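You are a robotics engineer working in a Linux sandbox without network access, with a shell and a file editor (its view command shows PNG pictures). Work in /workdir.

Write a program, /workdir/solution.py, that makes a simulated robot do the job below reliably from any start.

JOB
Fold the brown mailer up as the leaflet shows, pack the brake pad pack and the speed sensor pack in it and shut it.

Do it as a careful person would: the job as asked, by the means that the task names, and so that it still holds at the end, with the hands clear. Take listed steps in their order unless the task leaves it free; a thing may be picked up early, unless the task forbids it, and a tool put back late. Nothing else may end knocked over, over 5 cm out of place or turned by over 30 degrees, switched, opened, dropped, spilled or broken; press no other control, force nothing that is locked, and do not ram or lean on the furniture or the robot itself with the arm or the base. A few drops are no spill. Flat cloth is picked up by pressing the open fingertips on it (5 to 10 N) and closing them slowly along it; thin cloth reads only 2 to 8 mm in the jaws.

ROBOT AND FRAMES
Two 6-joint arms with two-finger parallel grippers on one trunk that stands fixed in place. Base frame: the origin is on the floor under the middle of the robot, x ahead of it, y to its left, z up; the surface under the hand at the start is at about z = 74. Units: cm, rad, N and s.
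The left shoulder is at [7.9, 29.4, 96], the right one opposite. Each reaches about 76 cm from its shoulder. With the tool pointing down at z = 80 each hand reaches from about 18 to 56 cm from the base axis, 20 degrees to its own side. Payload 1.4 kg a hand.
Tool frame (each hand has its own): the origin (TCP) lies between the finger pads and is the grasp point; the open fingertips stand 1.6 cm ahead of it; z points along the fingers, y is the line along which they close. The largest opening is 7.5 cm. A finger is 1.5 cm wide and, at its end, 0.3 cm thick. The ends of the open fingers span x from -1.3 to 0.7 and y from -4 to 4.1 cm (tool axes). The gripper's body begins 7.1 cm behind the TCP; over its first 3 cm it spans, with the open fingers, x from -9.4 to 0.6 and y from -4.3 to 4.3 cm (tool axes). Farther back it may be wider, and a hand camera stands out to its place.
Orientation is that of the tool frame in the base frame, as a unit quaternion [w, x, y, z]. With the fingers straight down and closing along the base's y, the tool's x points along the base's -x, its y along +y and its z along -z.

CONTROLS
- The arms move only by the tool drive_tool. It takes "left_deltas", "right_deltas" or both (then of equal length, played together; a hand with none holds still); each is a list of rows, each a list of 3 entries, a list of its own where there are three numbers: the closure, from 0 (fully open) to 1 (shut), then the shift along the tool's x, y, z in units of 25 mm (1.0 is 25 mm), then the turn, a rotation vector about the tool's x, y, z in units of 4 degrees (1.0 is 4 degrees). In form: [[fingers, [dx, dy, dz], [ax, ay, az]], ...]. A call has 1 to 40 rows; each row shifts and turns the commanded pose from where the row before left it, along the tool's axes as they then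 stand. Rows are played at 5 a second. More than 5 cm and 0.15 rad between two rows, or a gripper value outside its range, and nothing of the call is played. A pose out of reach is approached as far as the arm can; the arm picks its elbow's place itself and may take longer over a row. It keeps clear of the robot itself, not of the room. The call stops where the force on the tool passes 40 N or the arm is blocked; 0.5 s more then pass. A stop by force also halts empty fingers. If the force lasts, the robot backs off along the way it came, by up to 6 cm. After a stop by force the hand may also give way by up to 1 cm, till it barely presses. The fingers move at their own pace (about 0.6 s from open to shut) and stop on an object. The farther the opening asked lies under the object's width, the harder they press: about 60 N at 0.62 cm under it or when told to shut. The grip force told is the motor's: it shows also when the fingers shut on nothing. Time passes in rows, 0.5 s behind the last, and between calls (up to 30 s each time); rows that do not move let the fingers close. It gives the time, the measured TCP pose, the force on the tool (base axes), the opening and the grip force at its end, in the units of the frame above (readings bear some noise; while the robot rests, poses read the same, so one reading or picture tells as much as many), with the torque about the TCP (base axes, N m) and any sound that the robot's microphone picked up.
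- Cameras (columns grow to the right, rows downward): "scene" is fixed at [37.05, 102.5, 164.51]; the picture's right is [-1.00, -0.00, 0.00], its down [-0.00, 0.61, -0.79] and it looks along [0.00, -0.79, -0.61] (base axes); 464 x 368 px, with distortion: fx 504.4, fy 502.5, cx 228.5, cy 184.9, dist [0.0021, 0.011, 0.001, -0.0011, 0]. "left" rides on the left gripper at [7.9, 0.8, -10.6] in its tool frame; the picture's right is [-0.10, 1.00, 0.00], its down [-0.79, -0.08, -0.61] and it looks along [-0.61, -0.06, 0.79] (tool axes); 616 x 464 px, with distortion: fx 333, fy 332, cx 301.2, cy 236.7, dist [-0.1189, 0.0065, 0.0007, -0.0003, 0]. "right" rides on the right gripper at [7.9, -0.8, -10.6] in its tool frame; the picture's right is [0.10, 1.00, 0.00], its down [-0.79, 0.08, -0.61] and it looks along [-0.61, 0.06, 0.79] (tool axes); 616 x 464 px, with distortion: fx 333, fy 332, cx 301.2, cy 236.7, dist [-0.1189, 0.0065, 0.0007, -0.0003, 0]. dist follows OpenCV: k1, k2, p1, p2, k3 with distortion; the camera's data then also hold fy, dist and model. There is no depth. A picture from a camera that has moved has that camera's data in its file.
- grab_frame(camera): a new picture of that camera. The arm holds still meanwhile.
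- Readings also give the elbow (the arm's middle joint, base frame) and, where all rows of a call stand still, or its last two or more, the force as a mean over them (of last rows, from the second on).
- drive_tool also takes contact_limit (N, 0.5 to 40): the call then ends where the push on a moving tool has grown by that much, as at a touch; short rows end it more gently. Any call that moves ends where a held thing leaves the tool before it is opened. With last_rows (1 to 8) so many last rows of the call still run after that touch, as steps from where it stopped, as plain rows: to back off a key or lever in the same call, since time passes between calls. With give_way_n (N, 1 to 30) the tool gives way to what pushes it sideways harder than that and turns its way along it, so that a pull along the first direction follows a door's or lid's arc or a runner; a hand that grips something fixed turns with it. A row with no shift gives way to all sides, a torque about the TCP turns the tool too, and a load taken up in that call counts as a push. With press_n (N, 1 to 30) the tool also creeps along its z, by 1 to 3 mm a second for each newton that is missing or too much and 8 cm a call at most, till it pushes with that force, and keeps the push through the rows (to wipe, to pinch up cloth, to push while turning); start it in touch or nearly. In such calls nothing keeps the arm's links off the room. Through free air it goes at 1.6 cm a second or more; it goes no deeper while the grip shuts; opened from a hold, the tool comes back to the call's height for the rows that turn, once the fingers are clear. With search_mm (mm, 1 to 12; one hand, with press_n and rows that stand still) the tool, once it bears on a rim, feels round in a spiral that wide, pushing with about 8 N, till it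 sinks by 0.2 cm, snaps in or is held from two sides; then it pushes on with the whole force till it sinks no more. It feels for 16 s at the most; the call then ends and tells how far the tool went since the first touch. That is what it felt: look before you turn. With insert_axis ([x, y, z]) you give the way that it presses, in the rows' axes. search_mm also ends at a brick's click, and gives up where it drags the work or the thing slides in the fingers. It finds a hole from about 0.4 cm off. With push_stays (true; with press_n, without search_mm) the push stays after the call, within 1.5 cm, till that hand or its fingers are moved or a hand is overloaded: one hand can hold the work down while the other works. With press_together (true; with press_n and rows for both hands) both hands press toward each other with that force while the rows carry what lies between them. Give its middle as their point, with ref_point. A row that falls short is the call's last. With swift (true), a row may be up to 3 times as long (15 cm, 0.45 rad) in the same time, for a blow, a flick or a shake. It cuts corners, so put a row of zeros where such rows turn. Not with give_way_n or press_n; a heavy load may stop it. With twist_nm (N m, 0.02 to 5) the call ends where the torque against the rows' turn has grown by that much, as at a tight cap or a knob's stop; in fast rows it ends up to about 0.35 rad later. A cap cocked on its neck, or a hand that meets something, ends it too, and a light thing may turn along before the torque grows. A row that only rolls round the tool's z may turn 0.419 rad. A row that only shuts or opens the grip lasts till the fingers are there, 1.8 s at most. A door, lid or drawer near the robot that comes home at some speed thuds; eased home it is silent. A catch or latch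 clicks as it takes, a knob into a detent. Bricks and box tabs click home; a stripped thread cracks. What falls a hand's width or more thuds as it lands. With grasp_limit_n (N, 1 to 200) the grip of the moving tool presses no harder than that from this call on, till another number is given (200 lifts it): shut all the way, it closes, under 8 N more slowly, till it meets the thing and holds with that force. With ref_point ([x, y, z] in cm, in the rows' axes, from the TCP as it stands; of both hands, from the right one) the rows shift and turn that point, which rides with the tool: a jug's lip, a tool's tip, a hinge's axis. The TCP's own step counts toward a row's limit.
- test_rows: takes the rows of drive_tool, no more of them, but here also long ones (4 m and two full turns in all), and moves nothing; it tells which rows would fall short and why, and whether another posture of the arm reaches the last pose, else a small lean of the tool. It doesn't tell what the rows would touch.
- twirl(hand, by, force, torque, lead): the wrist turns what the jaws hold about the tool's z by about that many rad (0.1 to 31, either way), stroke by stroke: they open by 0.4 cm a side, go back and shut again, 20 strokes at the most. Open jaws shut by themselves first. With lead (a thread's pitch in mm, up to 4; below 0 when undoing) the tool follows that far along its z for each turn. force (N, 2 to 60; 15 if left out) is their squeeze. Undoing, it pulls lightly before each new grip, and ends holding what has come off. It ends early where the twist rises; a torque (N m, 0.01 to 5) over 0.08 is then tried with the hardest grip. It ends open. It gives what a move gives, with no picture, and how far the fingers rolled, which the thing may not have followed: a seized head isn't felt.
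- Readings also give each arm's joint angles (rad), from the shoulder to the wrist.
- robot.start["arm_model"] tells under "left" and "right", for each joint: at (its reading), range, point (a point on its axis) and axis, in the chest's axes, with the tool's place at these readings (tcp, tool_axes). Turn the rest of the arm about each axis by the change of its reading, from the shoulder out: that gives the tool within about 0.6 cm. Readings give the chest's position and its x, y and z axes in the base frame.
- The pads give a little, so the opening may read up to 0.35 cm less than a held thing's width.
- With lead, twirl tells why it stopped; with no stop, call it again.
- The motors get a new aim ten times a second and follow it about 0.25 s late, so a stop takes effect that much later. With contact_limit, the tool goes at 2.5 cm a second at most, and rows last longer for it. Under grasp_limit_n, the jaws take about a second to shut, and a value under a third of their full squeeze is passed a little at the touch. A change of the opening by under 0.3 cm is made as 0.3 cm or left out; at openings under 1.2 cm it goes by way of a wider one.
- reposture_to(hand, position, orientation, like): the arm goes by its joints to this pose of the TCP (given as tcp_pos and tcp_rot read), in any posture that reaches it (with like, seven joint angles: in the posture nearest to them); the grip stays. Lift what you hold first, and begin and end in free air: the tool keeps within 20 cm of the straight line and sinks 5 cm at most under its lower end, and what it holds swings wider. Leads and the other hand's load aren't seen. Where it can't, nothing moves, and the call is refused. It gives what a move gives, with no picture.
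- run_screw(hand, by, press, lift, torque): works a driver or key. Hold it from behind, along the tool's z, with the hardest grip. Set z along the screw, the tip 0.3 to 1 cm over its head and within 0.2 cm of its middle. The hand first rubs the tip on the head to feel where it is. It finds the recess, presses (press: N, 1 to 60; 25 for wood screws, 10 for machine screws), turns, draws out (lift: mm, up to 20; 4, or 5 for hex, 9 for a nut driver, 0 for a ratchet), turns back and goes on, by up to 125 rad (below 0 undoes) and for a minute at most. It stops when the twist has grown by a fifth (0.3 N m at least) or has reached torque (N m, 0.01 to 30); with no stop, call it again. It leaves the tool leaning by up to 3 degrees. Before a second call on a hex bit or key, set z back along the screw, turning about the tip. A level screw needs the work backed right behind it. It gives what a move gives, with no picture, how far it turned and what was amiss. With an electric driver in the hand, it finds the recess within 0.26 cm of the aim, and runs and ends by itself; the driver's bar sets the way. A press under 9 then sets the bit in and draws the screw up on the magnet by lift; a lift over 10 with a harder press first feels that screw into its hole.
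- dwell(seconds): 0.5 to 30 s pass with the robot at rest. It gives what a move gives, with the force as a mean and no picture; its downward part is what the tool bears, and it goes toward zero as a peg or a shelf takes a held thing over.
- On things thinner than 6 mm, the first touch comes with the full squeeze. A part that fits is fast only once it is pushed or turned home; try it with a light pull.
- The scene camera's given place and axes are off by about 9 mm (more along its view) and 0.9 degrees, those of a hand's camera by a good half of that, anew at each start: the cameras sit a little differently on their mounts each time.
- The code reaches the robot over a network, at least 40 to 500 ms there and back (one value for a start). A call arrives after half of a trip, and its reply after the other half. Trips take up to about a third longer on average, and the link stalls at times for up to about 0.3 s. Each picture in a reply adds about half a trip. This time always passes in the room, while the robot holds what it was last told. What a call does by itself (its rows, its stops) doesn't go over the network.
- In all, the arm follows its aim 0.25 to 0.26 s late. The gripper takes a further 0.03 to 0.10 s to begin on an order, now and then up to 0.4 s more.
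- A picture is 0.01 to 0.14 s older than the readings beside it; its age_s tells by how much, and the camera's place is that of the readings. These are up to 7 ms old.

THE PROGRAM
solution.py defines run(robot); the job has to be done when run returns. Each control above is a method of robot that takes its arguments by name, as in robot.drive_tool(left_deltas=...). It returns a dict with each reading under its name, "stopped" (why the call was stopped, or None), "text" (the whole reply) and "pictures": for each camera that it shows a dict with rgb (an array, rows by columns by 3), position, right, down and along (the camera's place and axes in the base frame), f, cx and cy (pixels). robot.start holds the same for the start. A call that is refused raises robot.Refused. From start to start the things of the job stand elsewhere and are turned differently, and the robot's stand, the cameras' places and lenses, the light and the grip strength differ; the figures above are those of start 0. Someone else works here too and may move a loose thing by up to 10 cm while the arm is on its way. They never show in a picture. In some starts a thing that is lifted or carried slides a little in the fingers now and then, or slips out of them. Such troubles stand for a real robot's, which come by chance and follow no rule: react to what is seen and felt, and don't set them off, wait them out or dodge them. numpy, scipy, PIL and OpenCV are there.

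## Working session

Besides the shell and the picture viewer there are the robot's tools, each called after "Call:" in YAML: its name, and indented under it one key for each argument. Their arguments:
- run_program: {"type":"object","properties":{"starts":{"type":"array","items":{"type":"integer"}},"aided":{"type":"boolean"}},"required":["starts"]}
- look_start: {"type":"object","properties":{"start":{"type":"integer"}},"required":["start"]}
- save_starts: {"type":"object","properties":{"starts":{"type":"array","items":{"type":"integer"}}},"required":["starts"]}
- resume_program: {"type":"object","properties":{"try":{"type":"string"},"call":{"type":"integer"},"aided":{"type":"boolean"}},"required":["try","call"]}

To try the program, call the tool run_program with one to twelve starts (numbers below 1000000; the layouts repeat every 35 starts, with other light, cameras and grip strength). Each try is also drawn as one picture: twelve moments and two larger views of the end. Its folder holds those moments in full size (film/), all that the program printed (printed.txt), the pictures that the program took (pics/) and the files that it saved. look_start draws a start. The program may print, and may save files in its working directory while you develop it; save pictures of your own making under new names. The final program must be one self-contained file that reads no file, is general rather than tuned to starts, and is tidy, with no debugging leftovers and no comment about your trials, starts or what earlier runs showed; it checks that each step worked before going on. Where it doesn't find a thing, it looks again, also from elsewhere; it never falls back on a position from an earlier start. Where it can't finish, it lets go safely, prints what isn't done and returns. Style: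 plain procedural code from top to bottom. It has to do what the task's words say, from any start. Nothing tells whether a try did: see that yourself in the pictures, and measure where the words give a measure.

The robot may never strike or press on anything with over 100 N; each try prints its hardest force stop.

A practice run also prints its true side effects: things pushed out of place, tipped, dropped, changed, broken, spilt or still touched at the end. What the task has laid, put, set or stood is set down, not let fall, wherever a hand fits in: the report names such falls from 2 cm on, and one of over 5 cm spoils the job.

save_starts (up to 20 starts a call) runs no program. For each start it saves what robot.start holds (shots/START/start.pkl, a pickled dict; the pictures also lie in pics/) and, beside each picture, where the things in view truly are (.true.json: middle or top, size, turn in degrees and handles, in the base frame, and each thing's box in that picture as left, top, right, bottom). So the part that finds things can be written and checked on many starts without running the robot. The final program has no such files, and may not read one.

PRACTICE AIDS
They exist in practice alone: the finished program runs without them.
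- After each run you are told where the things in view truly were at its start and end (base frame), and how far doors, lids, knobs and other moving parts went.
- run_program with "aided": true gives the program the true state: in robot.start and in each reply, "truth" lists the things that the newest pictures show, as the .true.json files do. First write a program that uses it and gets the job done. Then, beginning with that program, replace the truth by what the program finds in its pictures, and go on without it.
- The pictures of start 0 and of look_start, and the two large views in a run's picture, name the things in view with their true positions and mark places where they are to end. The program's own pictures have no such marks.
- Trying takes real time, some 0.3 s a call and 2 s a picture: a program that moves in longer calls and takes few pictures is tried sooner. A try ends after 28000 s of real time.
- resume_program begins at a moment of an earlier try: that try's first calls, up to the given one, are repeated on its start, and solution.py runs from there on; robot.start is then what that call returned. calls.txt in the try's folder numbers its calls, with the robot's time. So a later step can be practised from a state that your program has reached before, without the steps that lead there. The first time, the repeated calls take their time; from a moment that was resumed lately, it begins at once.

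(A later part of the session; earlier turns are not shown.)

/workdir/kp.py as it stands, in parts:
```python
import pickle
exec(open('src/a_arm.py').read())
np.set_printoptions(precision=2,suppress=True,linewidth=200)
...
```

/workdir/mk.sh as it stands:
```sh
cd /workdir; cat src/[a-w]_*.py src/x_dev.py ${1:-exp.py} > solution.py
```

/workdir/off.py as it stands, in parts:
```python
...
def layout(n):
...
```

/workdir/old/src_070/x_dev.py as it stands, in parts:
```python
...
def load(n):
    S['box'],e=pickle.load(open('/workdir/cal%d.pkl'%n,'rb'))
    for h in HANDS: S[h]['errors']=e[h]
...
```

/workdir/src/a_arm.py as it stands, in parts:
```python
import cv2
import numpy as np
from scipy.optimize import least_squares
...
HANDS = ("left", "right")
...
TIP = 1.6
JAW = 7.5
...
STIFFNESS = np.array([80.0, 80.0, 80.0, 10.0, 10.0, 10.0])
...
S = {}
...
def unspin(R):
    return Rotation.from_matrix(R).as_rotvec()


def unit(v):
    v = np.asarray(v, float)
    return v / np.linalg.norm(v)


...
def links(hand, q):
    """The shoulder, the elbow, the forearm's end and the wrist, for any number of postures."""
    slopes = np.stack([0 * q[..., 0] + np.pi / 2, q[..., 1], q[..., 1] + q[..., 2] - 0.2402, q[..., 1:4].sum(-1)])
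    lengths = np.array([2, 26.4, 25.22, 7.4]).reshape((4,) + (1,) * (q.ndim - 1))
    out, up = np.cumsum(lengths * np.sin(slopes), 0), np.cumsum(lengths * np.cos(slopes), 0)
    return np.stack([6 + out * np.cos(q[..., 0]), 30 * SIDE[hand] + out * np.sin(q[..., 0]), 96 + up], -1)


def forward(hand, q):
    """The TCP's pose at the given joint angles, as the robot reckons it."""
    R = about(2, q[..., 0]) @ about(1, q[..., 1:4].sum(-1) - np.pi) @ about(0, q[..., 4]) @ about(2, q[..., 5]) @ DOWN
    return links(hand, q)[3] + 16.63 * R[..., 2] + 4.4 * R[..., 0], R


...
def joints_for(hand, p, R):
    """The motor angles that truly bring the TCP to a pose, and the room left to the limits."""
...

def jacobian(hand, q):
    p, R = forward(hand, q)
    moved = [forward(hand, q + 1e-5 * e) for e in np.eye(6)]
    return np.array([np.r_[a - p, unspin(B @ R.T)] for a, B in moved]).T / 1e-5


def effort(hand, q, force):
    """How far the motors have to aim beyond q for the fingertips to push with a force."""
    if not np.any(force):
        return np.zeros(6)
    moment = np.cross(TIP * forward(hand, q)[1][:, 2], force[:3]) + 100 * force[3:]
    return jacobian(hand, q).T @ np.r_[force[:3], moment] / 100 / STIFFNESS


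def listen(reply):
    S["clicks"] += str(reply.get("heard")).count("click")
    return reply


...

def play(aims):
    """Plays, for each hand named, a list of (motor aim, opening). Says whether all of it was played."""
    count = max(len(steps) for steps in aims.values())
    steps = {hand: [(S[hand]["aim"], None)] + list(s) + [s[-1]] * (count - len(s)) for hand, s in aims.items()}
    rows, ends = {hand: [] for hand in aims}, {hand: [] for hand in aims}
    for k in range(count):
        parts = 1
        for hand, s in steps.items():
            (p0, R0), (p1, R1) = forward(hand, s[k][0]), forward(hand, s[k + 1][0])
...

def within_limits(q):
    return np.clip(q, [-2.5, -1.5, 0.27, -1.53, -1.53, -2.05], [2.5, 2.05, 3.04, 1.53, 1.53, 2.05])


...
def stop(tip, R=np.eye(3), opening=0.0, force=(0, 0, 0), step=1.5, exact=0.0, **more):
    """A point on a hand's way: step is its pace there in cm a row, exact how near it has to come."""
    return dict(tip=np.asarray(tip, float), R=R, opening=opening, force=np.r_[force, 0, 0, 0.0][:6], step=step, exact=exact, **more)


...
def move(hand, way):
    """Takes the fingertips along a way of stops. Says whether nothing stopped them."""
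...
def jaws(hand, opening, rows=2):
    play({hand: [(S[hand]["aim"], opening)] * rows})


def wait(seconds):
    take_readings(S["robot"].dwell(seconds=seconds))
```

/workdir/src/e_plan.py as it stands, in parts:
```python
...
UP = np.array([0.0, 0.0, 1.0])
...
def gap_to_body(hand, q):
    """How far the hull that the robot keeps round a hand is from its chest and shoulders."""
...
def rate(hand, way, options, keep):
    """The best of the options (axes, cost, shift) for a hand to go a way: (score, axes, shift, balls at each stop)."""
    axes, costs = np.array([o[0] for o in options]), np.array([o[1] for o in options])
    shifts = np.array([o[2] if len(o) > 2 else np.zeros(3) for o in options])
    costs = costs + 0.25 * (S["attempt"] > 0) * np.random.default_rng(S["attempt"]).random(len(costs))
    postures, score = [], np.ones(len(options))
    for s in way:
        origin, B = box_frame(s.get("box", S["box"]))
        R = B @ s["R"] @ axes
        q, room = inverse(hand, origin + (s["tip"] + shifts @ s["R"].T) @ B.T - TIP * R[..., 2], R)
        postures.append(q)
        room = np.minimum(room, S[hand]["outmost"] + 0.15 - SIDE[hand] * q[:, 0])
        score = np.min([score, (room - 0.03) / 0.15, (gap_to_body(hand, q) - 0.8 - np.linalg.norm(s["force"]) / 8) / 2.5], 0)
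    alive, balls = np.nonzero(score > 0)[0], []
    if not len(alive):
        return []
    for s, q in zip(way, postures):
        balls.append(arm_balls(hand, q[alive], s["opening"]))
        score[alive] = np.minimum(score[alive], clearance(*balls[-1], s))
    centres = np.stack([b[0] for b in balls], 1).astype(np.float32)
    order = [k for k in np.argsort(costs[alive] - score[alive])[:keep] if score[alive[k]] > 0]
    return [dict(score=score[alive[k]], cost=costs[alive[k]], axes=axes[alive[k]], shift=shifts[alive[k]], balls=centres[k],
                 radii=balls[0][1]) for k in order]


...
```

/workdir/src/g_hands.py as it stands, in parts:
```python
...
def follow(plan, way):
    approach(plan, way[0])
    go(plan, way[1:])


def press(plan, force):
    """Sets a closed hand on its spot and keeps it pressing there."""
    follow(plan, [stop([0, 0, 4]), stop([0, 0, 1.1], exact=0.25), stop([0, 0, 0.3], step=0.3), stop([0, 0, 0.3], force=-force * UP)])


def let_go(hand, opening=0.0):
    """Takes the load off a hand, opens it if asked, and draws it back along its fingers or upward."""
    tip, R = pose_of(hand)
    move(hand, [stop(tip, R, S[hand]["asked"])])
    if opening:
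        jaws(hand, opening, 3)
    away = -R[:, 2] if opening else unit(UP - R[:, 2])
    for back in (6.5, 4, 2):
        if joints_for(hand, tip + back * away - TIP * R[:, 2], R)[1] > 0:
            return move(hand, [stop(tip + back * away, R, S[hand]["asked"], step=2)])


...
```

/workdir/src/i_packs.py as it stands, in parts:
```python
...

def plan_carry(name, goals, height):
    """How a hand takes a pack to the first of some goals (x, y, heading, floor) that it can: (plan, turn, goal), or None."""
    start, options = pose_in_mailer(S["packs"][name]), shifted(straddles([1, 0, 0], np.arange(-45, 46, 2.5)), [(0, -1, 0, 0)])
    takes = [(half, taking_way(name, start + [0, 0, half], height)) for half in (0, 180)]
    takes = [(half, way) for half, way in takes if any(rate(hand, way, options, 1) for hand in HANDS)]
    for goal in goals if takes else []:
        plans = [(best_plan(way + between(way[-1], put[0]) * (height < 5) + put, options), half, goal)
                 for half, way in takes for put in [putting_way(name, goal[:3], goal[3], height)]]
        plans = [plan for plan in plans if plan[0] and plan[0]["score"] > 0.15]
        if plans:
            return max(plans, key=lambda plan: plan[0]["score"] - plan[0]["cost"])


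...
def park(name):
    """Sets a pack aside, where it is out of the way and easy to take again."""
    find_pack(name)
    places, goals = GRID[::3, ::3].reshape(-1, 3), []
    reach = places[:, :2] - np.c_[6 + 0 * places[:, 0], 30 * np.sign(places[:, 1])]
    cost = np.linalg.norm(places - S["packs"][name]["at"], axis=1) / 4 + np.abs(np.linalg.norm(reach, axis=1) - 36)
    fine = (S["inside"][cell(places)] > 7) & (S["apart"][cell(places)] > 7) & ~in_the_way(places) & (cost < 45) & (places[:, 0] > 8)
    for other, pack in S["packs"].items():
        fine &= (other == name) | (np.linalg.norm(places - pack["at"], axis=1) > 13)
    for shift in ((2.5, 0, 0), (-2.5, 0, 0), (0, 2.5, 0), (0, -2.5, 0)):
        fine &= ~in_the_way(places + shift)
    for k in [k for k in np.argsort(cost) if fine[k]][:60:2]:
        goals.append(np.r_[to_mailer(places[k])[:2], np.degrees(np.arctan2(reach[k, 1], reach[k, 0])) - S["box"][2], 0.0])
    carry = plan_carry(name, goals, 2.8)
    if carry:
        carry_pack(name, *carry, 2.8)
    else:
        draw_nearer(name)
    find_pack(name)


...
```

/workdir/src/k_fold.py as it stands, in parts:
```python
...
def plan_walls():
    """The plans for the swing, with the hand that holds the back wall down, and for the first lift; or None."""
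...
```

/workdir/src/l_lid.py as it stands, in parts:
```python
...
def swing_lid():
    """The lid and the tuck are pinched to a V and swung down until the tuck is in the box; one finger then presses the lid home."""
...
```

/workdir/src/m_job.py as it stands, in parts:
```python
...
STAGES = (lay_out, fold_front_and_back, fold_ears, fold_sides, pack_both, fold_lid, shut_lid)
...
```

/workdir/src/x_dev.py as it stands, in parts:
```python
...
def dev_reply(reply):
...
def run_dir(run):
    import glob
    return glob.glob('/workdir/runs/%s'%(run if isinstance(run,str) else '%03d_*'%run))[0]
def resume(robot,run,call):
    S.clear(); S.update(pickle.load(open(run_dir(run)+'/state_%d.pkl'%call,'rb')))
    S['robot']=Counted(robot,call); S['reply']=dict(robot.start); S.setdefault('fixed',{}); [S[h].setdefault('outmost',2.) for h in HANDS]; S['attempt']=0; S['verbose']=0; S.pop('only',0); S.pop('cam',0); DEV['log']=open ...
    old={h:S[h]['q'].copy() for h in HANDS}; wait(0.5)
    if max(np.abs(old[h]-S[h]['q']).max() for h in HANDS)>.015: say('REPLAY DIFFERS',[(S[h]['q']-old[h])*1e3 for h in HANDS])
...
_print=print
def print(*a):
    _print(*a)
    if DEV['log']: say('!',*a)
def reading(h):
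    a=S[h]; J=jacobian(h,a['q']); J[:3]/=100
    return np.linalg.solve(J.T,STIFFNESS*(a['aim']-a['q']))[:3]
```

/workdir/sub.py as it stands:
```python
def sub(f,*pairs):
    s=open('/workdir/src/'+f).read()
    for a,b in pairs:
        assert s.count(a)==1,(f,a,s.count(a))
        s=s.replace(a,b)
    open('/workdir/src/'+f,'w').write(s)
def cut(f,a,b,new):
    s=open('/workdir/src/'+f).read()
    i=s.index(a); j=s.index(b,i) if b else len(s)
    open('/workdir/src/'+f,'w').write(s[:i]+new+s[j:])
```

View /workdir/runs/129_start13/film.png

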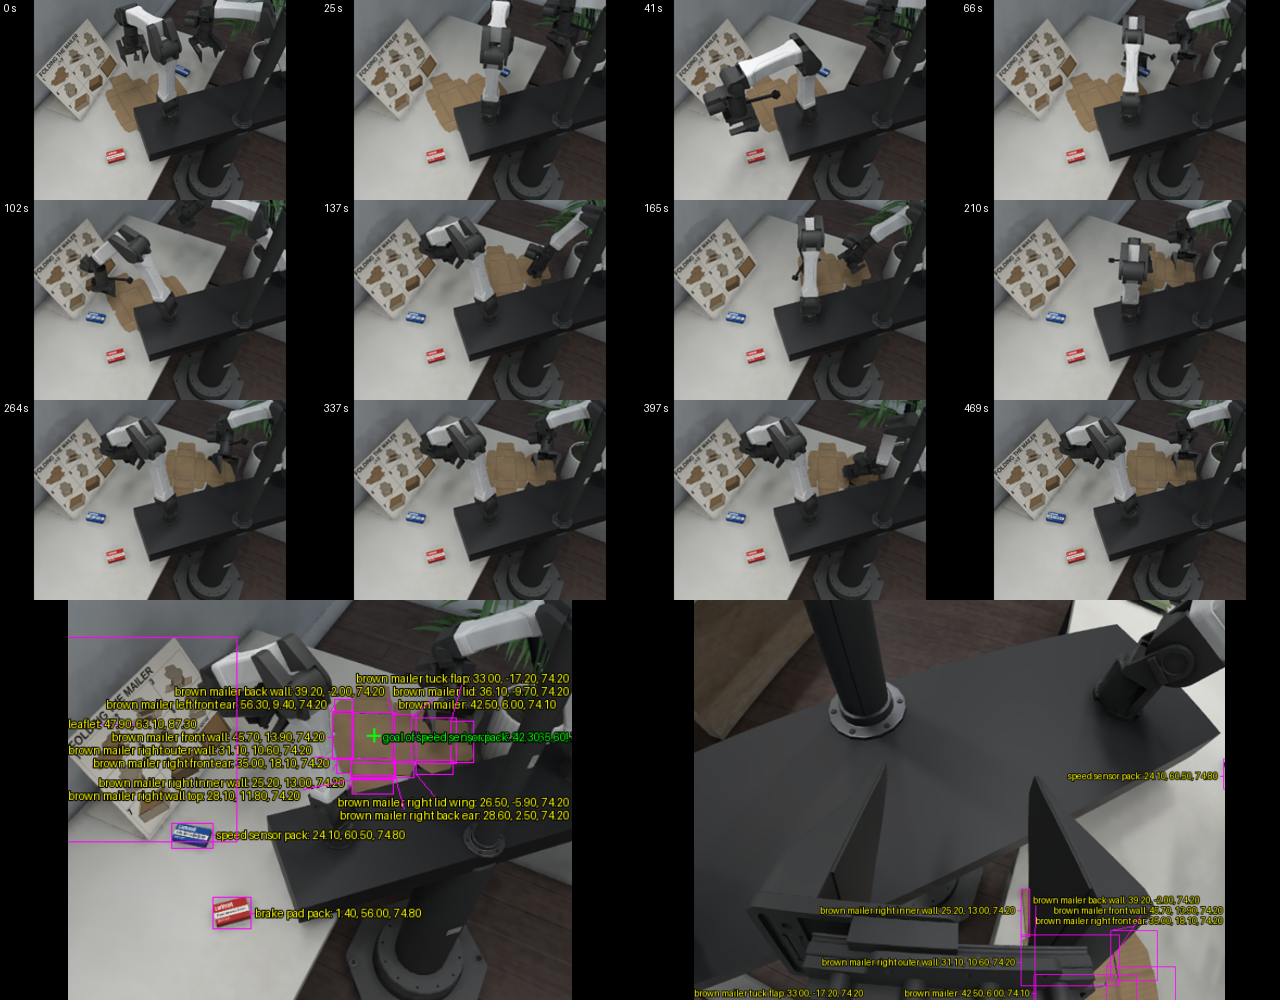

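```bash
cd /workdir; grep -n "jacobian" src/*.py | cut -c1-120; cat > t.py <<'E'
exec(open('/workdir/sub.py').read())
import re
s=open('src/a_arm.py').read()
a=s.index('def jacobian'); b=s.index('def listen')
s=s[:a]+'''def effort(hand, q, force, at=TIP):
    """How far the motors have to aim beyond any number of postures for the fingertips to push with a force and a torque."""
    if not np.any(force):
        return 0 * q
    (p, R), (moved, turned) = forward(hand, q[..., None, :]), forward(hand, q[..., None, :] + 1e-5 * np.eye(6))
    twist = (turned @ np.swapaxes(R, -1, -2))[..., [2, 0, 1], [1, 2, 0]]
    return ((moved - p + at * (turned - R)[..., 2]) @ force[:3] / 100 + twist @ force[3:]) / 1e-5 / STIFFNESS


'''+s[b:]
open('src/a_arm.py','w').write(s)
s=open('src/x_dev.py').read(); s=s[:s.index('def reading(h)')]; open('src/x_dev.py','w').write(s)
E
python3 t.py; grep -n "reading(" src/*.py | head -3; cat > exp.py <<'E'
def run(robot):
    resume(robot,'129_start13',133)
    global take_readings
    old=take_readings
    def take_readings(reply):
        old(reply)
        for h in HANDS:
            a=S[h]; est=-effort(h,a['q'],np.r_[reply[h+'_wrist_force'],reply[h+'_ft_torque']],0)
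            if h=='right': _print(S['robot'].n,h[0],(1000*(a['aim']-a['q'])).round().astype(int),(1000*est).round().astype(int),reply['text'][reply['text'].find('out of reach'):][:300].split('\n')[0] if 'out of reach' in reply['text'] else '')
    plan=plan_walls()[0]
    try: press(plan['other'],20)
    except Hitch as e: print(e)
    jaws('right',0); wait(1)
E
sh mk.sh
```

```text
src/a_arm.py:126:def jacobian(hand, q):
src/a_arm.py:137:    return jacobian(hand, q).T @ np.r_[force[:3], moment] / 100 / STIFFNESS
src/x_dev.py:131:    a=S[h]; J=jacobian(h,a['q']); J[:3]/=100
src/x_dev.py:15:        with open('trace.pkl','ab') as f: pickle.dump(dict(n=S['robot'].n,t=reply['t'],stopped=reply['stopped'],box=S['box'].copy(),**{h:dict(q=S[h]['q'].copy(),aim=S[h]['aim'].copy(),tip=to_mailer(pose_of(h)[0]),want=S[h]['force'].copy(),F=np.array(reply[h+'_wrist_force']),M=np.array(reply[h+'_ft_torque']),op=S[h]['opening'],asked=S[h]['asked'],sq=S[h]['squeeze'],model=reading(h)) for h in HANDS}),f)
src/x_dev.py:37:    say(tag,h[0],'tip',to_mailer(pose_of(h)[0]),'F',B.T@S['reply'][h+'_wrist_force'],'op',a['opening'],a['squeeze'],*(['model',B.T@reading(h),'q',a['q']] if S.get('model') else []))
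```

Call:
resume_program:
  try: "129_start13"
  call: 133

```text
start 13: the program crashed; ended at 277 s after 2 calls; force stops 1, the hardest at 40 N; side effects: none; picture: runs/130_start13/film.png
truly, at the start (base frame, cm): brown mailer middle [27.2, 40.3, 74.1], turned -170.0 degrees; brake pad pack middle [1.4, 56.0, 74.8], turned -91.0 degrees; brown mailer inside top [27.3, 39.9, 74.3], turned -170.0 degrees; speed sensor pack middle [40.5, 9.7, 74.8], turned -143.0 degrees; brown mailer back wall middle [28.7, 31.8, 74.1], turned to -0.0 degrees (shut 90.0, open 0.0); brown mailer tuck flap middle [31.6, 15.7, 74.1], turned to -0.0 degrees (shut 90.0, open 0.0); brown mailer left back ear middle [40.0, 34.0, 74.1], turned to 0.0 degrees (shut 90.0, open 0.0); brown mailer left outer wall middle [39.3, 42.4, 74.1], turned to -0.0 degrees (shut 90.0, open 0.0); brown mailer left wall top middle [42.5, 43.0, 74.1], turned to 0.0 degrees (shut 90.0, open 0.0); brown mailer front wall middle [25.8, 48.7, 74.1], turned to 0.0 degrees (shut 90.0, open 0.0); brown mailer lid middle [30.2, 23.6, 74.1], turned to -0.0 degrees (shut 90.0, open 0.0); brown mailer left front ear middle [37.1, 50.5, 74.1], turned to -0.0 degrees (shut 90.0, open 0.0); brown mailer left lid wing middle [40.4, 25.3, 74.1], turned to 0.0 degrees (shut 90.0, open 0.0); brown mailer left inner wall middle [45.6, 43.5, 74.1], turned to 0.0 degrees (shut 90.0, open 0.0); brown mailer right back ear middle [17.4, 30.0, 74.1], turned to 0.0 degrees (shut 90.0, open 0.0); brown mailer right outer wall middle [15.2, 38.1, 74.1], turned to -0.0 degrees (shut 90.0, open 0.0)
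truly, at the end (base frame, cm): brown mailer middle [42.6, 6.6, 74.2], turned 155.0 degrees; brake pad pack middle [1.4, 56.0, 74.8], turned -91.0 degrees; brown mailer inside top [42.5, 6.2, 74.3], turned 155.0 degrees; speed sensor pack middle [24.1, 60.5, 74.8], turned -121.0 degrees; brown mailer back wall middle [39.0, -1.2, 74.2], turned to -0.0 degrees (shut 90.0, open 0.0); brown mailer lid middle [35.5, -8.8, 74.1], turned to 0.0 degrees (shut 90.0, open 0.0); brown mailer right back ear middle [28.7, 3.8, 74.2], turned to 0.4 degrees (shut 90.0, open 0.0); brown mailer right lid wing middle [26.1, -4.5, 74.2], turned to 0.4 degrees (shut 90.0, open 0.0); brown mailer right outer wall middle [31.5, 11.7, 74.2], turned to 0.0 degrees (shut 90.0, open 0.0); brown mailer left back ear middle [49.5, -5.9, 74.2], turned to 0.1 degrees (shut 90.0, open 0.0); brown mailer tuck flap middle [32.1, -16.1, 74.2], turned to 0.4 degrees (shut 90.0, open 0.0); brown mailer left lid wing middle [44.8, -13.2, 74.2], turned to 0.2 degrees (shut 90.0, open 0.0); brown mailer right wall top middle [28.6, 13.1, 74.2], turned to 0.0 degrees (shut 90.0, open 0.0); brown mailer right inner wall middle [25.7, 14.4, 74.2], turned to 0.0 degrees (shut 90.0, open 0.0); brown mailer left outer wall middle [53.7, 1.4, 74.2], turned to 0.0 degrees (shut 90.0, open 0.0); brown mailer front wall middle [46.2, 14.3, 74.1], turned to 0.0 degrees (shut 90.0, open 0.0)
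truly, parts that move: brown mailer back wall turns from 90 (shut) to 0 (open) degrees: -0 at the start, -0.2 to -0 on the way, -0 at the end; brown mailer tuck flap turns from 90 (shut) to 0 (open) degrees: -0 at the start, -0 to 0.4 on the way, 0.4 at the end; brown mailer left back ear turns from 90 (shut) to 0 (open) degrees: 0 at the start, 0 to 0.1 on the way, 0.1 at the end; brown mailer left outer wall turns from 90 (shut) to 0 (open) degrees: -0 at the start, -0 to -0 on the way, 0 at the end; brown mailer left wall top turns from 90 (shut) to 0 (open) degrees: 0 at the start, 0 to 0 on the way, 0 at the end; brown mailer front wall turns from 90 (shut) to 0 (open) degrees: 0 at the start, 0 to 0.1 on the way, 0 at the end; brown mailer lid turns from 90 (shut) to 0 (open) degrees: -0 at the start, -0 to 0.1 on the way, 0 at the end; brown mailer left front ear turns from 90 (shut) to 0 (open) degrees: -0 at the start, -0 to 0.1 on the way, 0.1 at the end
135 r [  5  20  11 -23 -17  16] [  1  21  17  73  12 -10] 
Traceback (most recent call last):
  File "solution.py", line 2191, in run
    try: press(plan['other'],20)
         ~~~~~^^^^^^^^^^^^^^^^^^
  File "solution.py", line 1052, in press
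    follow(plan, [stop([0, 0, 4]), stop([0, 0, 1.1], exact=0.25), stop([0, 0, 0.3], step=0.3), stop([0, 0, 0.3], force=-force * UP)])
    ~~~~~~^^^^^^^^^^^^^^^^^^^^^^^^^^^^^^^^^^^^^^^^^^^^^^^^^^^^^^^^^^^^^^^^^^^^^^^^^^^^^^^^^^^^^^^^^^^^^^^^^^^^^^^^^^^^^^^^^^^^^^^^^^^
  File "solution.py", line 1046, in follow
    approach(plan, way[0])
    ~~~~~~~~^^^^^^^^^^^^^^
  File "solution.py", line 1039, in approach
    travel(plan["hand"], in_room(plan, [first])[0])
    ~~~~~~^^^^^^^^^^^^^^^^^^^^^^^^^^^^^^^^^^^^^^^^^
  File "solution.py", line 636, in travel
    if not play({hand: against_friction(hand, route)}):
           ~~~~^^^^^^^^^^^^^^^^^^^^^^^^^^^^^^^^^^^^^^^
  File "solution.py", line 191, in play
    dev_reply(reply)
    ~~~~~~~~~^^^^^^^
  File "solution.py", line 2066, in dev_reply
    with open('trace.pkl','ab') as f: pickle.dump(dict(n=S['robot'].n,t=reply['t'],stopped=reply['stopped'],box=S['box'].copy(),**{h:dict(q=S[h]['q'].copy(),aim=S[h]['aim'].copy(),tip=to_mailer(pose_of(h)[0]),want=S[h]['force'].copy(),F=np.array(reply[h+'_wrist_force']),M=np.array(reply[h+'_ft_torque']),op=S[h]['opening'],asked=S[h]['asked'],sq=S[h]['squeeze'],model=reading(h)) for h in HANDS}),f)
                                                                                                                                                                                                                                                                                                                                                                                 ^^^^^^^
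NameError: name 'reading' is not defined. Did you mean: 'leading'?
```

```bash
cd /workdir; sed -i 's/,model=reading(h))/)/; s/,\*(\[.model.,B.T@reading(h),.q.,a\[.q.\]\] if S.get(.model.) else \[\]))/)/' src/x_dev.py; grep -c "reading(h)" src/x_dev.py; cat > exp.py <<'E'
def run(robot):
    resume(robot,'129_start13',133)
    h='right'; plan=plan_walls()[0]['other']
    follow(plan,[stop([0,0,6])])
    def show_(r,tag): _print(tag,r['right_tcp_pos'],r['right_wrist_force'],r['stopped'],r['t'],r['text'][r['text'].find('out of reach'):][:400].split('\n')[0] if 'out of reach' in r['text'] else '')
    R=forward(h,S[h]['aim'])[1]; d=R.T@np.array([-1,0,0.])*0.5
    r=robot.drive_tool(right_deltas=[[1,[0,0,0],[0,0,0]]]); show_(r,'start')
    r=robot.drive_tool(right_deltas=[[1,d.tolist(),[0,0,0]]]*10+[[1,[0,0,0],[0,0,0]]]*10); show_(r,'in')
    r=robot.drive_tool(right_deltas=[[1,[0,0,0],[0,0,0]]]); show_(r,'still')
    for k in range(3):
        r=robot.drive_tool(right_deltas=[[1,(-d).tolist(),[0,0,0]]]*2); show_(r,'out')
E
sh mk.sh
```

```text
0
```

Call:
resume_program:
  try: "129_start13"
  call: 133

```text
start 13: the program ran to its end; ended at 284 s after 10 calls; force stops 0; side effects: none; picture: runs/131_start13/film.png
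truly, at the start (base frame, cm): brown mailer middle [27.2, 40.3, 74.1], turned -170.0 degrees; brake pad pack middle [1.4, 56.0, 74.8], turned -91.0 degrees; brown mailer inside top [27.3, 39.9, 74.3], turned -170.0 degrees; speed sensor pack middle [40.5, 9.7, 74.8], turned -143.0 degrees; brown mailer back wall middle [28.7, 31.8, 74.1], turned to -0.0 degrees (shut 90.0, open 0.0); brown mailer tuck flap middle [31.6, 15.7, 74.1], turned to -0.0 degrees (shut 90.0, open 0.0); brown mailer left back ear middle [40.0, 34.0, 74.1], turned to 0.0 degrees (shut 90.0, open 0.0); brown mailer left outer wall middle [39.3, 42.4, 74.1], turned to -0.0 degrees (shut 90.0, open 0.0); brown mailer left wall top middle [42.5, 43.0, 74.1], turned to 0.0 degrees (shut 90.0, open 0.0); brown mailer front wall middle [25.8, 48.7, 74.1], turned to 0.0 degrees (shut 90.0, open 0.0); brown mailer lid middle [30.2, 23.6, 74.1], turned to -0.0 degrees (shut 90.0, open 0.0); brown mailer left front ear middle [37.1, 50.5, 74.1], turned to -0.0 degrees (shut 90.0, open 0.0); brown mailer left lid wing middle [40.4, 25.3, 74.1], turned to 0.0 degrees (shut 90.0, open 0.0); brown mailer left inner wall middle [45.6, 43.5, 74.1], turned to 0.0 degrees (shut 90.0, open 0.0); brown mailer right back ear middle [17.4, 30.0, 74.1], turned to 0.0 degrees (shut 90.0, open 0.0); brown mailer right outer wall middle [15.2, 38.1, 74.1], turned to -0.0 degrees (shut 90.0, open 0.0)
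truly, at the end (base frame, cm): brown mailer middle [42.6, 6.6, 74.2], turned 155.0 degrees; brake pad pack middle [1.4, 56.0, 74.8], turned -91.0 degrees; brown mailer inside top [42.5, 6.2, 74.3], turned 155.0 degrees; speed sensor pack middle [24.1, 60.5, 74.8], turned -121.0 degrees; brown mailer back wall middle [39.0, -1.2, 74.2], turned to -0.0 degrees (shut 90.0, open 0.0); brown mailer lid middle [35.5, -8.8, 74.1], turned to 0.0 degrees (shut 90.0, open 0.0); brown mailer right back ear middle [28.7, 3.8, 74.2], turned to 0.4 degrees (shut 90.0, open 0.0); brown mailer right lid wing middle [26.1, -4.5, 74.2], turned to 0.4 degrees (shut 90.0, open 0.0); brown mailer right outer wall middle [31.5, 11.7, 74.2], turned to 0.0 degrees (shut 90.0, open 0.0); brown mailer tuck flap middle [32.1, -16.1, 74.2], turned to 0.4 degrees (shut 90.0, open 0.0); brown mailer left lid wing middle [44.8, -13.2, 74.2], turned to 0.2 degrees (shut 90.0, open 0.0); brown mailer right wall top middle [28.6, 13.1, 74.2], turned to 0.0 degrees (shut 90.0, open 0.0); brown mailer left back ear middle [49.5, -5.9, 74.2], turned to 0.1 degrees (shut 90.0, open 0.0); brown mailer right inner wall middle [25.7, 14.4, 74.2], turned to 0.0 degrees (shut 90.0, open 0.0); brown mailer left outer wall middle [53.7, 1.4, 74.2], turned to 0.0 degrees (shut 90.0, open 0.0); brown mailer front wall middle [46.2, 14.3, 74.1], turned to 0.0 degrees (shut 90.0, open 0.0)
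truly, parts that move: brown mailer back wall turns from 90 (shut) to 0 (open) degrees: -0 at the start, -0 to -0 on the way, -0 at the end; brown mailer tuck flap turns from 90 (shut) to 0 (open) degrees: -0 at the start, -0 to 0.4 on the way, 0.4 at the end; brown mailer left back ear turns from 90 (shut) to 0 (open) degrees: 0 at the start, 0 to 0.1 on the way, 0.1 at the end; brown mailer left outer wall turns from 90 (shut) to 0 (open) degrees: -0 at the start, -0 to -0 on the way, 0 at the end; brown mailer left wall top turns from 90 (shut) to 0 (open) degrees: 0 at the start, 0 to 0 on the way, 0 at the end; brown mailer front wall turns from 90 (shut) to 0 (open) degrees: 0 at the start, 0 to 0 on the way, 0 at the end; brown mailer lid turns from 90 (shut) to 0 (open) degrees: -0 at the start, -0 to -0 on the way, 0 at the end; brown mailer left front ear turns from 90 (shut) to 0 (open) degrees: -0 at the start, -0 to 0.1 on the way, 0.1 at the end
start [33.45, 0.33, 82.82] [0.8, -1.3, 4.0] None 278.1 
in [25.56, 0.03, 81.47] [3.8, 5.1, -6.5] None 280.1 out of reach, approached as far as the arm can: row 7 (row 7: the arm would meet the robot's body; short by 1.0 cm and 0.0 rad)
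still [25.58, 0.0, 81.48] [5.3, 5.6, -5.8] None 280.9 
out [27.6, -1.13, 81.5] [-3.0, -2.0, -0.3] None 281.8 
out [30.1, -0.6, 82.32] [-4.4, -3.8, 5.0] None 282.8 
out [32.63, -0.41, 82.63] [-4.7, -3.7, 4.8] None 283.7
```

```bash
cd /workdir; cat > t.py <<'E'
exec(open('/workdir/sub.py').read())
s=open('src/a_arm.py').read()
a=s.index('def play(aims)'); b=s.index('def within_limits')
s=s[:a]+'''def rows_for(aims):
    """For each hand, the rows that take it through its list of (motor aim, opening), and the aims before and after each row."""
    count = max(len(steps) for steps in aims.values())
    steps = {hand: [(S[hand]["aim"], None)] + list(s) + [s[-1]] * (count - len(s)) for hand, s in aims.items()}
    rows, ends = {hand: [] for hand in aims}, {hand: [s[0]] for hand, s in steps.items()}
    for k in range(count):
        parts = 1
        for hand, s in steps.items():
            (p0, R0), (p1, R1) = forward(hand, s[k][0]), forward(hand, s[k + 1][0])
            parts = max(parts, int(max(np.linalg.norm(p1 - p0) / 4.6, np.linalg.norm(unspin(R0.T @ R1)) / 0.14)) + 1)
        for hand, s in steps.items():
            between, closure = np.linspace(s[k][0], s[k + 1][0], parts + 1), float(np.clip(1 - s[k + 1][1] / JAW, 0, 1))
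            for q0, q1 in zip(between[:-1], between[1:]):
                (p0, R0), (p1, R1) = forward(hand, q0), forward(hand, q1)
                rows[hand].append([closure, (R0.T @ (p1 - p0) / 2.5).tolist(), (np.degrees(unspin(R0.T @ R1)) / 4).tolist()])
                ends[hand].append((q1, s[k + 1][1]))
    return rows, ends


def take_stop(reason, moving):
    """A stop takes the load off both hands; after a harmless one, a hand that was holding the work takes it up again."""
    # A light pinch reads as a lost thing, and a hard push together with the joints' friction as an overload.
    pushing_hard = [hand + " hand): the force" for hand in HANDS if np.linalg.norm(S[hand]["force"][:3]) > 14.5]
    S["harmless"] = any(why in reason for why in ["left the tool", "blocked"] + pushing_hard)
    holding = {hand: [(q, S[hand]["asked"]) for q in np.linspace(S[hand]["q"], S[hand]["aim"], 6)[1:]]
               for hand in HANDS if S["harmless"] and hand not in moving and S[hand]["force"].any()}
    for hand in HANDS:
        S[hand].update(aim=S[hand]["q"].copy(), force=S[hand]["force"] * (hand in holding))
    if holding and not play(holding):
        S["harmless"] = False


def play(aims):
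    """Plays, for each hand named, a list of (motor aim, opening). Says whether all of it was played."""
    rows, ends = rows_for(aims)
    total = len(next(iter(rows.values())))
    for first in range(0, total, 40):
        reply = S["robot"].drive_tool(**{hand + "_deltas": rows[hand][first:first + 40] for hand in rows})
        short = re.search(r"as far as the arm can: row (\\d+).*?short by ([\\d.]+) cm", reply["text"])
        played = first + int(short[1]) if short else min(first + 40, total)
        for hand in rows:
            (before, _), (aim, asked) = ends[hand][played - 1:played + 1]
            missed = min(float(short[2]) / (2.5 * np.linalg.norm(rows[hand][played - 1][1]) + 0.01), 1) if short else 0
            S[hand].update(aim=aim + missed * (before - aim), asked=asked)
        take_readings(reply)
        dev_reply(reply)
        if reply["stopped"]:
            take_stop(reply["stopped"], rows)
            return False
        if short:
            S["harmless"] = False
            for hand in rows:
                S[hand]["force"] = np.zeros(6)
            return False
    return True


'''+s[b:]
s=s.replace('import cv2\n','import re\n\nimport cv2\n',1).replace('def effort(hand, q, force, at=TIP):','def effort(hand, q, force):').replace('at * (turned - R)','TIP * (turned - R)')
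open('src/a_arm.py','w').write(s)
E
python3 t.py; grep -ho "as far as the arm can: .\{0,140\}" runs/*/log.txt | sed 's/[0-9][0-9.]*/N/g' | sort | uniq -c | sort -rn | head -8; cat > t.py <<'E'
exec(open('/workdir/off.py').read())
for run in ('129_start13','125_start15'):
    f=open(run_dir(run)+'/trace.pkl','rb'); L=open(run_dir(run)+'/log.txt').read().split('\n'); ts=[int(l.split()[0][1:]) for l in L if "robot's body" in l]
    while True:
        try: r=pickle.load(f)
        except EOFError: break
        if round(r['t']) in ts:
            a=r['right']; q=a['q']; F=np.r_[-a['F'],0,0,0]
            qq=q+effort('right',q,F)
            print(run,round(r['t']),q.round(2),'gap %.1f, with effort %.1f'%(gap_to_body('right',q),gap_to_body('right',qq)),'wrist',links('right',qq)[2:].round(0).tolist())
E
python3 t.py
```

```text
     16 as far as the arm can: row N (row N: the arm would meet the robot's body; short by N cm and N rad)"]
      2 as far as the arm can: row N (row N: joint N at its end (N is at the shoulder); short by N cm and N rad)']
      1 as far as the arm can: row N (row N: the arm would meet the other arm; short by N cm and N rad)']
129_start13 280 [ 1.   0.6  2.5 -0.9 -0.3  0.7] gap 4.0, with effort 0.6 wrist [[17.0, -11.0, 91.0], [19.0, -7.0, 85.0]]
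129_start13 280 [ 1.   0.6  2.5 -0.9 -0.3  0.7] gap 4.1, with effort 0.9 wrist [[18.0, -11.0, 91.0], [20.0, -7.0, 85.0]]
129_start13 283 [ 1.1  0.4  2.7 -0.6 -0.3  0.7] gap -1.0, with effort -1.0 wrist [[15.0, -12.0, 97.0], [17.0, -8.0, 92.0]]
129_start13 356 [ 1.   0.6  2.5 -0.8 -0.2  1.8] gap 3.1, with effort -1.3 wrist [[18.0, -11.0, 91.0], [19.0, -9.0, 84.0]]
129_start13 357 [ 1.   0.6  2.5 -0.8 -0.2  1.8] gap 3.1, with effort -1.0 wrist [[18.0, -11.0, 91.0], [19.0, -9.0, 84.0]]
129_start13 359 [ 1.   0.6  2.5 -0.8 -0.2  1.8] gap 3.2, with effort -0.6 wrist [[18.0, -11.0, 91.0], [20.0, -9.0, 84.0]]
129_start13 377 [ 0.8  0.4  1.9  0.9  0.7 -0.6] gap 0.1, with effort 0.5 wrist [[29.0, -4.0, 107.0], [27.0, -6.0, 100.0]]
129_start13 397 [ 1.   0.6  2.6 -1.  -0.2  0.8] gap 3.8, with effort 0.2 wrist [[17.0, -13.0, 91.0], [19.0, -10.0, 85.0]]
129_start13 398 [ 1.   0.6  2.6 -1.  -0.2  0.8] gap 3.8, with effort 0.7 wrist [[17.0, -13.0, 92.0], [20.0, -10.0, 85.0]]
129_start13 401 [ 1.   0.3  2.8 -0.7 -0.2  0.7] gap -1.0, with effort -0.8 wrist [[15.0, -15.0, 97.0], [17.0, -11.0, 91.0]]
125_start15 65 [-0.8  0.2  2.6 -0.2 -0.  -0.1] gap 0.6, with effort 4.0 wrist [[21.0, -45.0, 101.0], [25.0, -49.0, 96.0]]
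125_start15 72 [-0.8  0.1  2.6 -0.3 -0.1 -0.1] gap 1.3, with effort -0.2 wrist [[20.0, -44.0, 102.0], [23.0, -46.0, 95.0]]
```

```bash
cd /workdir; cat > t2.py <<'E'
exec(open('/workdir/off.py').read())
import sys
from multiprocessing import Pool
def one(n):
    global dev_plan, say
    out=[]
    def say(*a): pass
    def dev_plan(p): out.append('%.1f'%p['score'])
    layout(n); S['why']=0
    try:
        for st in STAGES[:-1]: st(); out.append('|')
        swing_lid()
    except Hitch as h: out.append(str(h))
    return '%d %s home %s'%(n,' '.join(out),S['home'])
if __name__=='__main__':
    with Pool(6) as p:
        for r in p.map(one,[int(a) for a in sys.argv[1:]]): print(r)
E
nproc; time python3 t2.py 0 2 4 7 9 15 2>&1 | tail -12
cat > t.py <<'E'
exec(open('/workdir/sub.py').read())
sub('e_plan.py',('''        score = np.min([score, (room - 0.03) / 0.15, (gap_to_body(hand, q) - 0.8 - np.linalg.norm(s["force"]) / 8) / 2.5], 0)''',
'''        aim = q + effort(hand, q, (s["force"].reshape(2, 3) @ B.T).ravel())
        score = np.min([score, (room - 0.03) / 0.15, (gap_to_body(hand, np.stack([q, aim])).min(0) - 1.2) / 2.5], 0)'''))
sub('g_hands.py',('''    away = -R[:, 2] if opening else unit(UP - R[:, 2])
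    for back in (6.5, 4, 2):
        if joints_for(hand, tip + back * away - TIP * R[:, 2], R)[1] > 0:
            return move(hand, [stop(tip + back * away, R, S[hand]["asked"], step=2)])''',
'''    away = -R[:, 2] if opening else unit(UP - R[:, 2])
    for back in (6.5 * away, 4 * away, 2 * (away + UP), 2 * away, 2 * UP):
        q, room = joints_for(hand, tip + back - TIP * R[:, 2], R)
        if room > 0 and gap_to_body(hand, q) > 1:
            return move(hand, [stop(tip + back, R, S[hand]["asked"], step=2)])'''))
sub('i_packs.py',('def plan_carry(name, goals, height):','def plan_carry(name, goals, height, least=0.15):'),('plan[0]["score"] > 0.15]','plan[0]["score"] > least]'),
('carry = plan_carry(name, goals, 2.8)','carry = plan_carry(name, goals, 2.8, 0.55) or plan_carry(name, goals, 2.8)'))
E
python3 t.py; time python3 t2.py 0 2 4 7 9 15 2>&1 | tail -12
```

```text
2
0 1.0 1.0 1.0 | 0.8 1.0 1.0 1.0 | 0.8 1.0 0.8 1.0 | 1.0 1.0 0.8 0.8 | 0.7 0.9 | 0.8 1.0 1.0 1.0 | 0.4 home [ 41.   0. -90.]
2 1.0 1.0 1.0 | 1.0 1.0 1.0 1.0 | 0.8 1.0 0.8 1.0 | 1.0 1.0 0.8 0.8 | 0.7 0.9 | 0.8 1.0 1.0 1.0 | 0.4 home [ 41.   0. -90.]
4 0.8 1.0 | 1.0 1.0 1.0 1.0 | 0.8 1.0 0.8 1.0 | 1.0 1.0 0.8 0.8 | 0.7 0.9 | 0.8 1.0 1.0 1.0 | 0.4 home [ 41.   0. -90.]
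7 1.0 1.0 1.0 | 0.8 1.0 1.0 1.0 | 0.8 1.0 0.8 1.0 | 1.0 1.0 0.8 0.8 | 0.7 0.9 | 0.8 1.0 1.0 1.0 | 0.4 home [ 41.   0. -90.]
9 1.0 1.0 1.0 | 0.8 1.0 1.0 1.0 | 0.8 1.0 0.8 1.0 | 1.0 1.0 0.8 0.8 | 0.7 0.9 | 0.8 1.0 1.0 1.0 | 0.4 home [ 41.   0. -90.]
15 1.0 1.0 | 0.8 1.0 1.0 1.0 | 0.8 1.0 0.8 1.0 | 1.0 1.0 0.8 0.8 | 0.7 1.0 0.8 | 0.8 1.0 1.0 1.0 | 0.4 home [ 41.   0. -90.]
0 1.0 1.0 1.0 | 0.7 1.0 1.0 1.0 | 0.8 1.0 0.8 1.0 | 1.0 1.0 0.8 0.8 | 0.7 0.9 | 0.8 1.0 1.0 1.0 | 0.4 home [ 41.   0. -90.]
2 1.0 1.0 1.0 | 0.7 1.0 1.0 1.0 | 0.8 1.0 0.8 1.0 | 1.0 1.0 0.8 0.8 | 0.7 0.9 | 0.8 1.0 1.0 1.0 | 0.4 home [ 41.   0. -90.]
4 0.8 1.0 | 0.7 1.0 1.0 1.0 | 0.8 1.0 0.8 1.0 | 1.0 1.0 0.8 0.8 | 0.7 0.9 | 0.8 1.0 1.0 1.0 | 0.4 home [ 41.   0. -90.]
7 1.0 1.0 1.0 | 0.7 1.0 1.0 1.0 | 0.8 1.0 0.8 1.0 | 1.0 1.0 0.8 0.8 | 0.7 0.9 | 0.8 1.0 1.0 1.0 | 0.4 home [ 41.   0. -90.]
9 1.0 1.0 1.0 | 0.7 1.0 1.0 1.0 | 0.8 1.0 0.8 1.0 | 1.0 1.0 0.8 0.8 | 0.7 0.9 | 0.8 1.0 1.0 1.0 | 0.4 home [ 41.   0. -90.]
15 1.0 1.0 | 0.7 1.0 1.0 1.0 | 0.8 1.0 0.8 1.0 | 1.0 1.0 0.8 0.8 | 0.7 1.0 0.6 | 0.8 1.0 1.0 1.0 | 0.4 home [ 41.   0. -90.]
real	0m46.564s
user	1m26.213s
sys	0m2.991s

real	0m47.681s
user	1m29.634s
sys	0m3.076s
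```

```bash
cd /workdir; cat final.py; python3 final.py; python3 -m pyflakes solution.py 2>/dev/null | head; head -20 solution.py; grep -n "dev_\|verbose" solution.py
```

```text
import glob,re,subprocess
s=''.join(open(f).read() for f in sorted(glob.glob('/workdir/src/[a-w]_*.py')))
s=s.replace(" or S.get('verbose',0)>1","")
s=re.sub(r'(?m)^ *dev_\w+\(.*\)\n','',s)
s=re.sub(r'\n{4,}','\n\n\n',s)
assert 'dev_' not in s and 'verbose' not in s
compile(s,'solution.py','exec')
open('/workdir/solution.py','w').write(s)
open('/workdir/old/final_last.py','w').write(s)
print(len(s.split('\n')),'lines')
2062 lines
import re

import cv2
import numpy as np
from scipy.optimize import least_squares
from scipy.spatial.transform import Rotation

TABLE = 74.0
HANDS = ("left", "right")
SIDE = {"left": 1, "right": -1}
OTHER = {"left": "right", "right": "left"}
DOWN = np.diag([-1.0, 1.0, -1.0])
TIP = 1.6
JAW = 7.5
BACKLASH = np.array([3.2, 1.5, 0.5, 3.3, 3.3, 4.5]) * 1e-3
DRAG_UP = np.array([6.0, 23.0, 13.0, 22.0, 19.0, 19.0]) * 1e-3
DRAG_DOWN = np.array([6.0, 29.0, 20.0, 24.0, 20.0, 19.0]) * 1e-3
STIFFNESS = np.array([80.0, 80.0, 80.0, 10.0, 10.0, 10.0])
# An arm's errors: joint offsets, camera shift and turn, sag of four joints, shoulder shift and turn.
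ERROR_MEAN = np.r_[np.zeros(12), 0.008, 0.009, 0.011, -0.005, 0, 0, 0, 0, -0.008, 0]
```

```bash
cd /workdir; python3 - <<'E'
s=open('src/a_arm.py').read()
head='''"""Folds a mailer from its flat blank, lays two packs in it and shuts it.

The mailer is a model of hinged panels. Its pose and its crease angles are fitted to the hand cameras' pictures,
together with the arms' own errors. A step is a way of fingertip stops in the mailer's frame (origin in the middle
of the base, y toward the lid); the hands stand so that they keep clear, and the step is repeated until the pictures
show that it is done. Lengths are in cm, forces in N, creases and headings in degrees, joints in rad.
"""

'''
open('src/a_arm.py','w').write(head+s)
E
python3 final.py
```

```text
2070 lines
```

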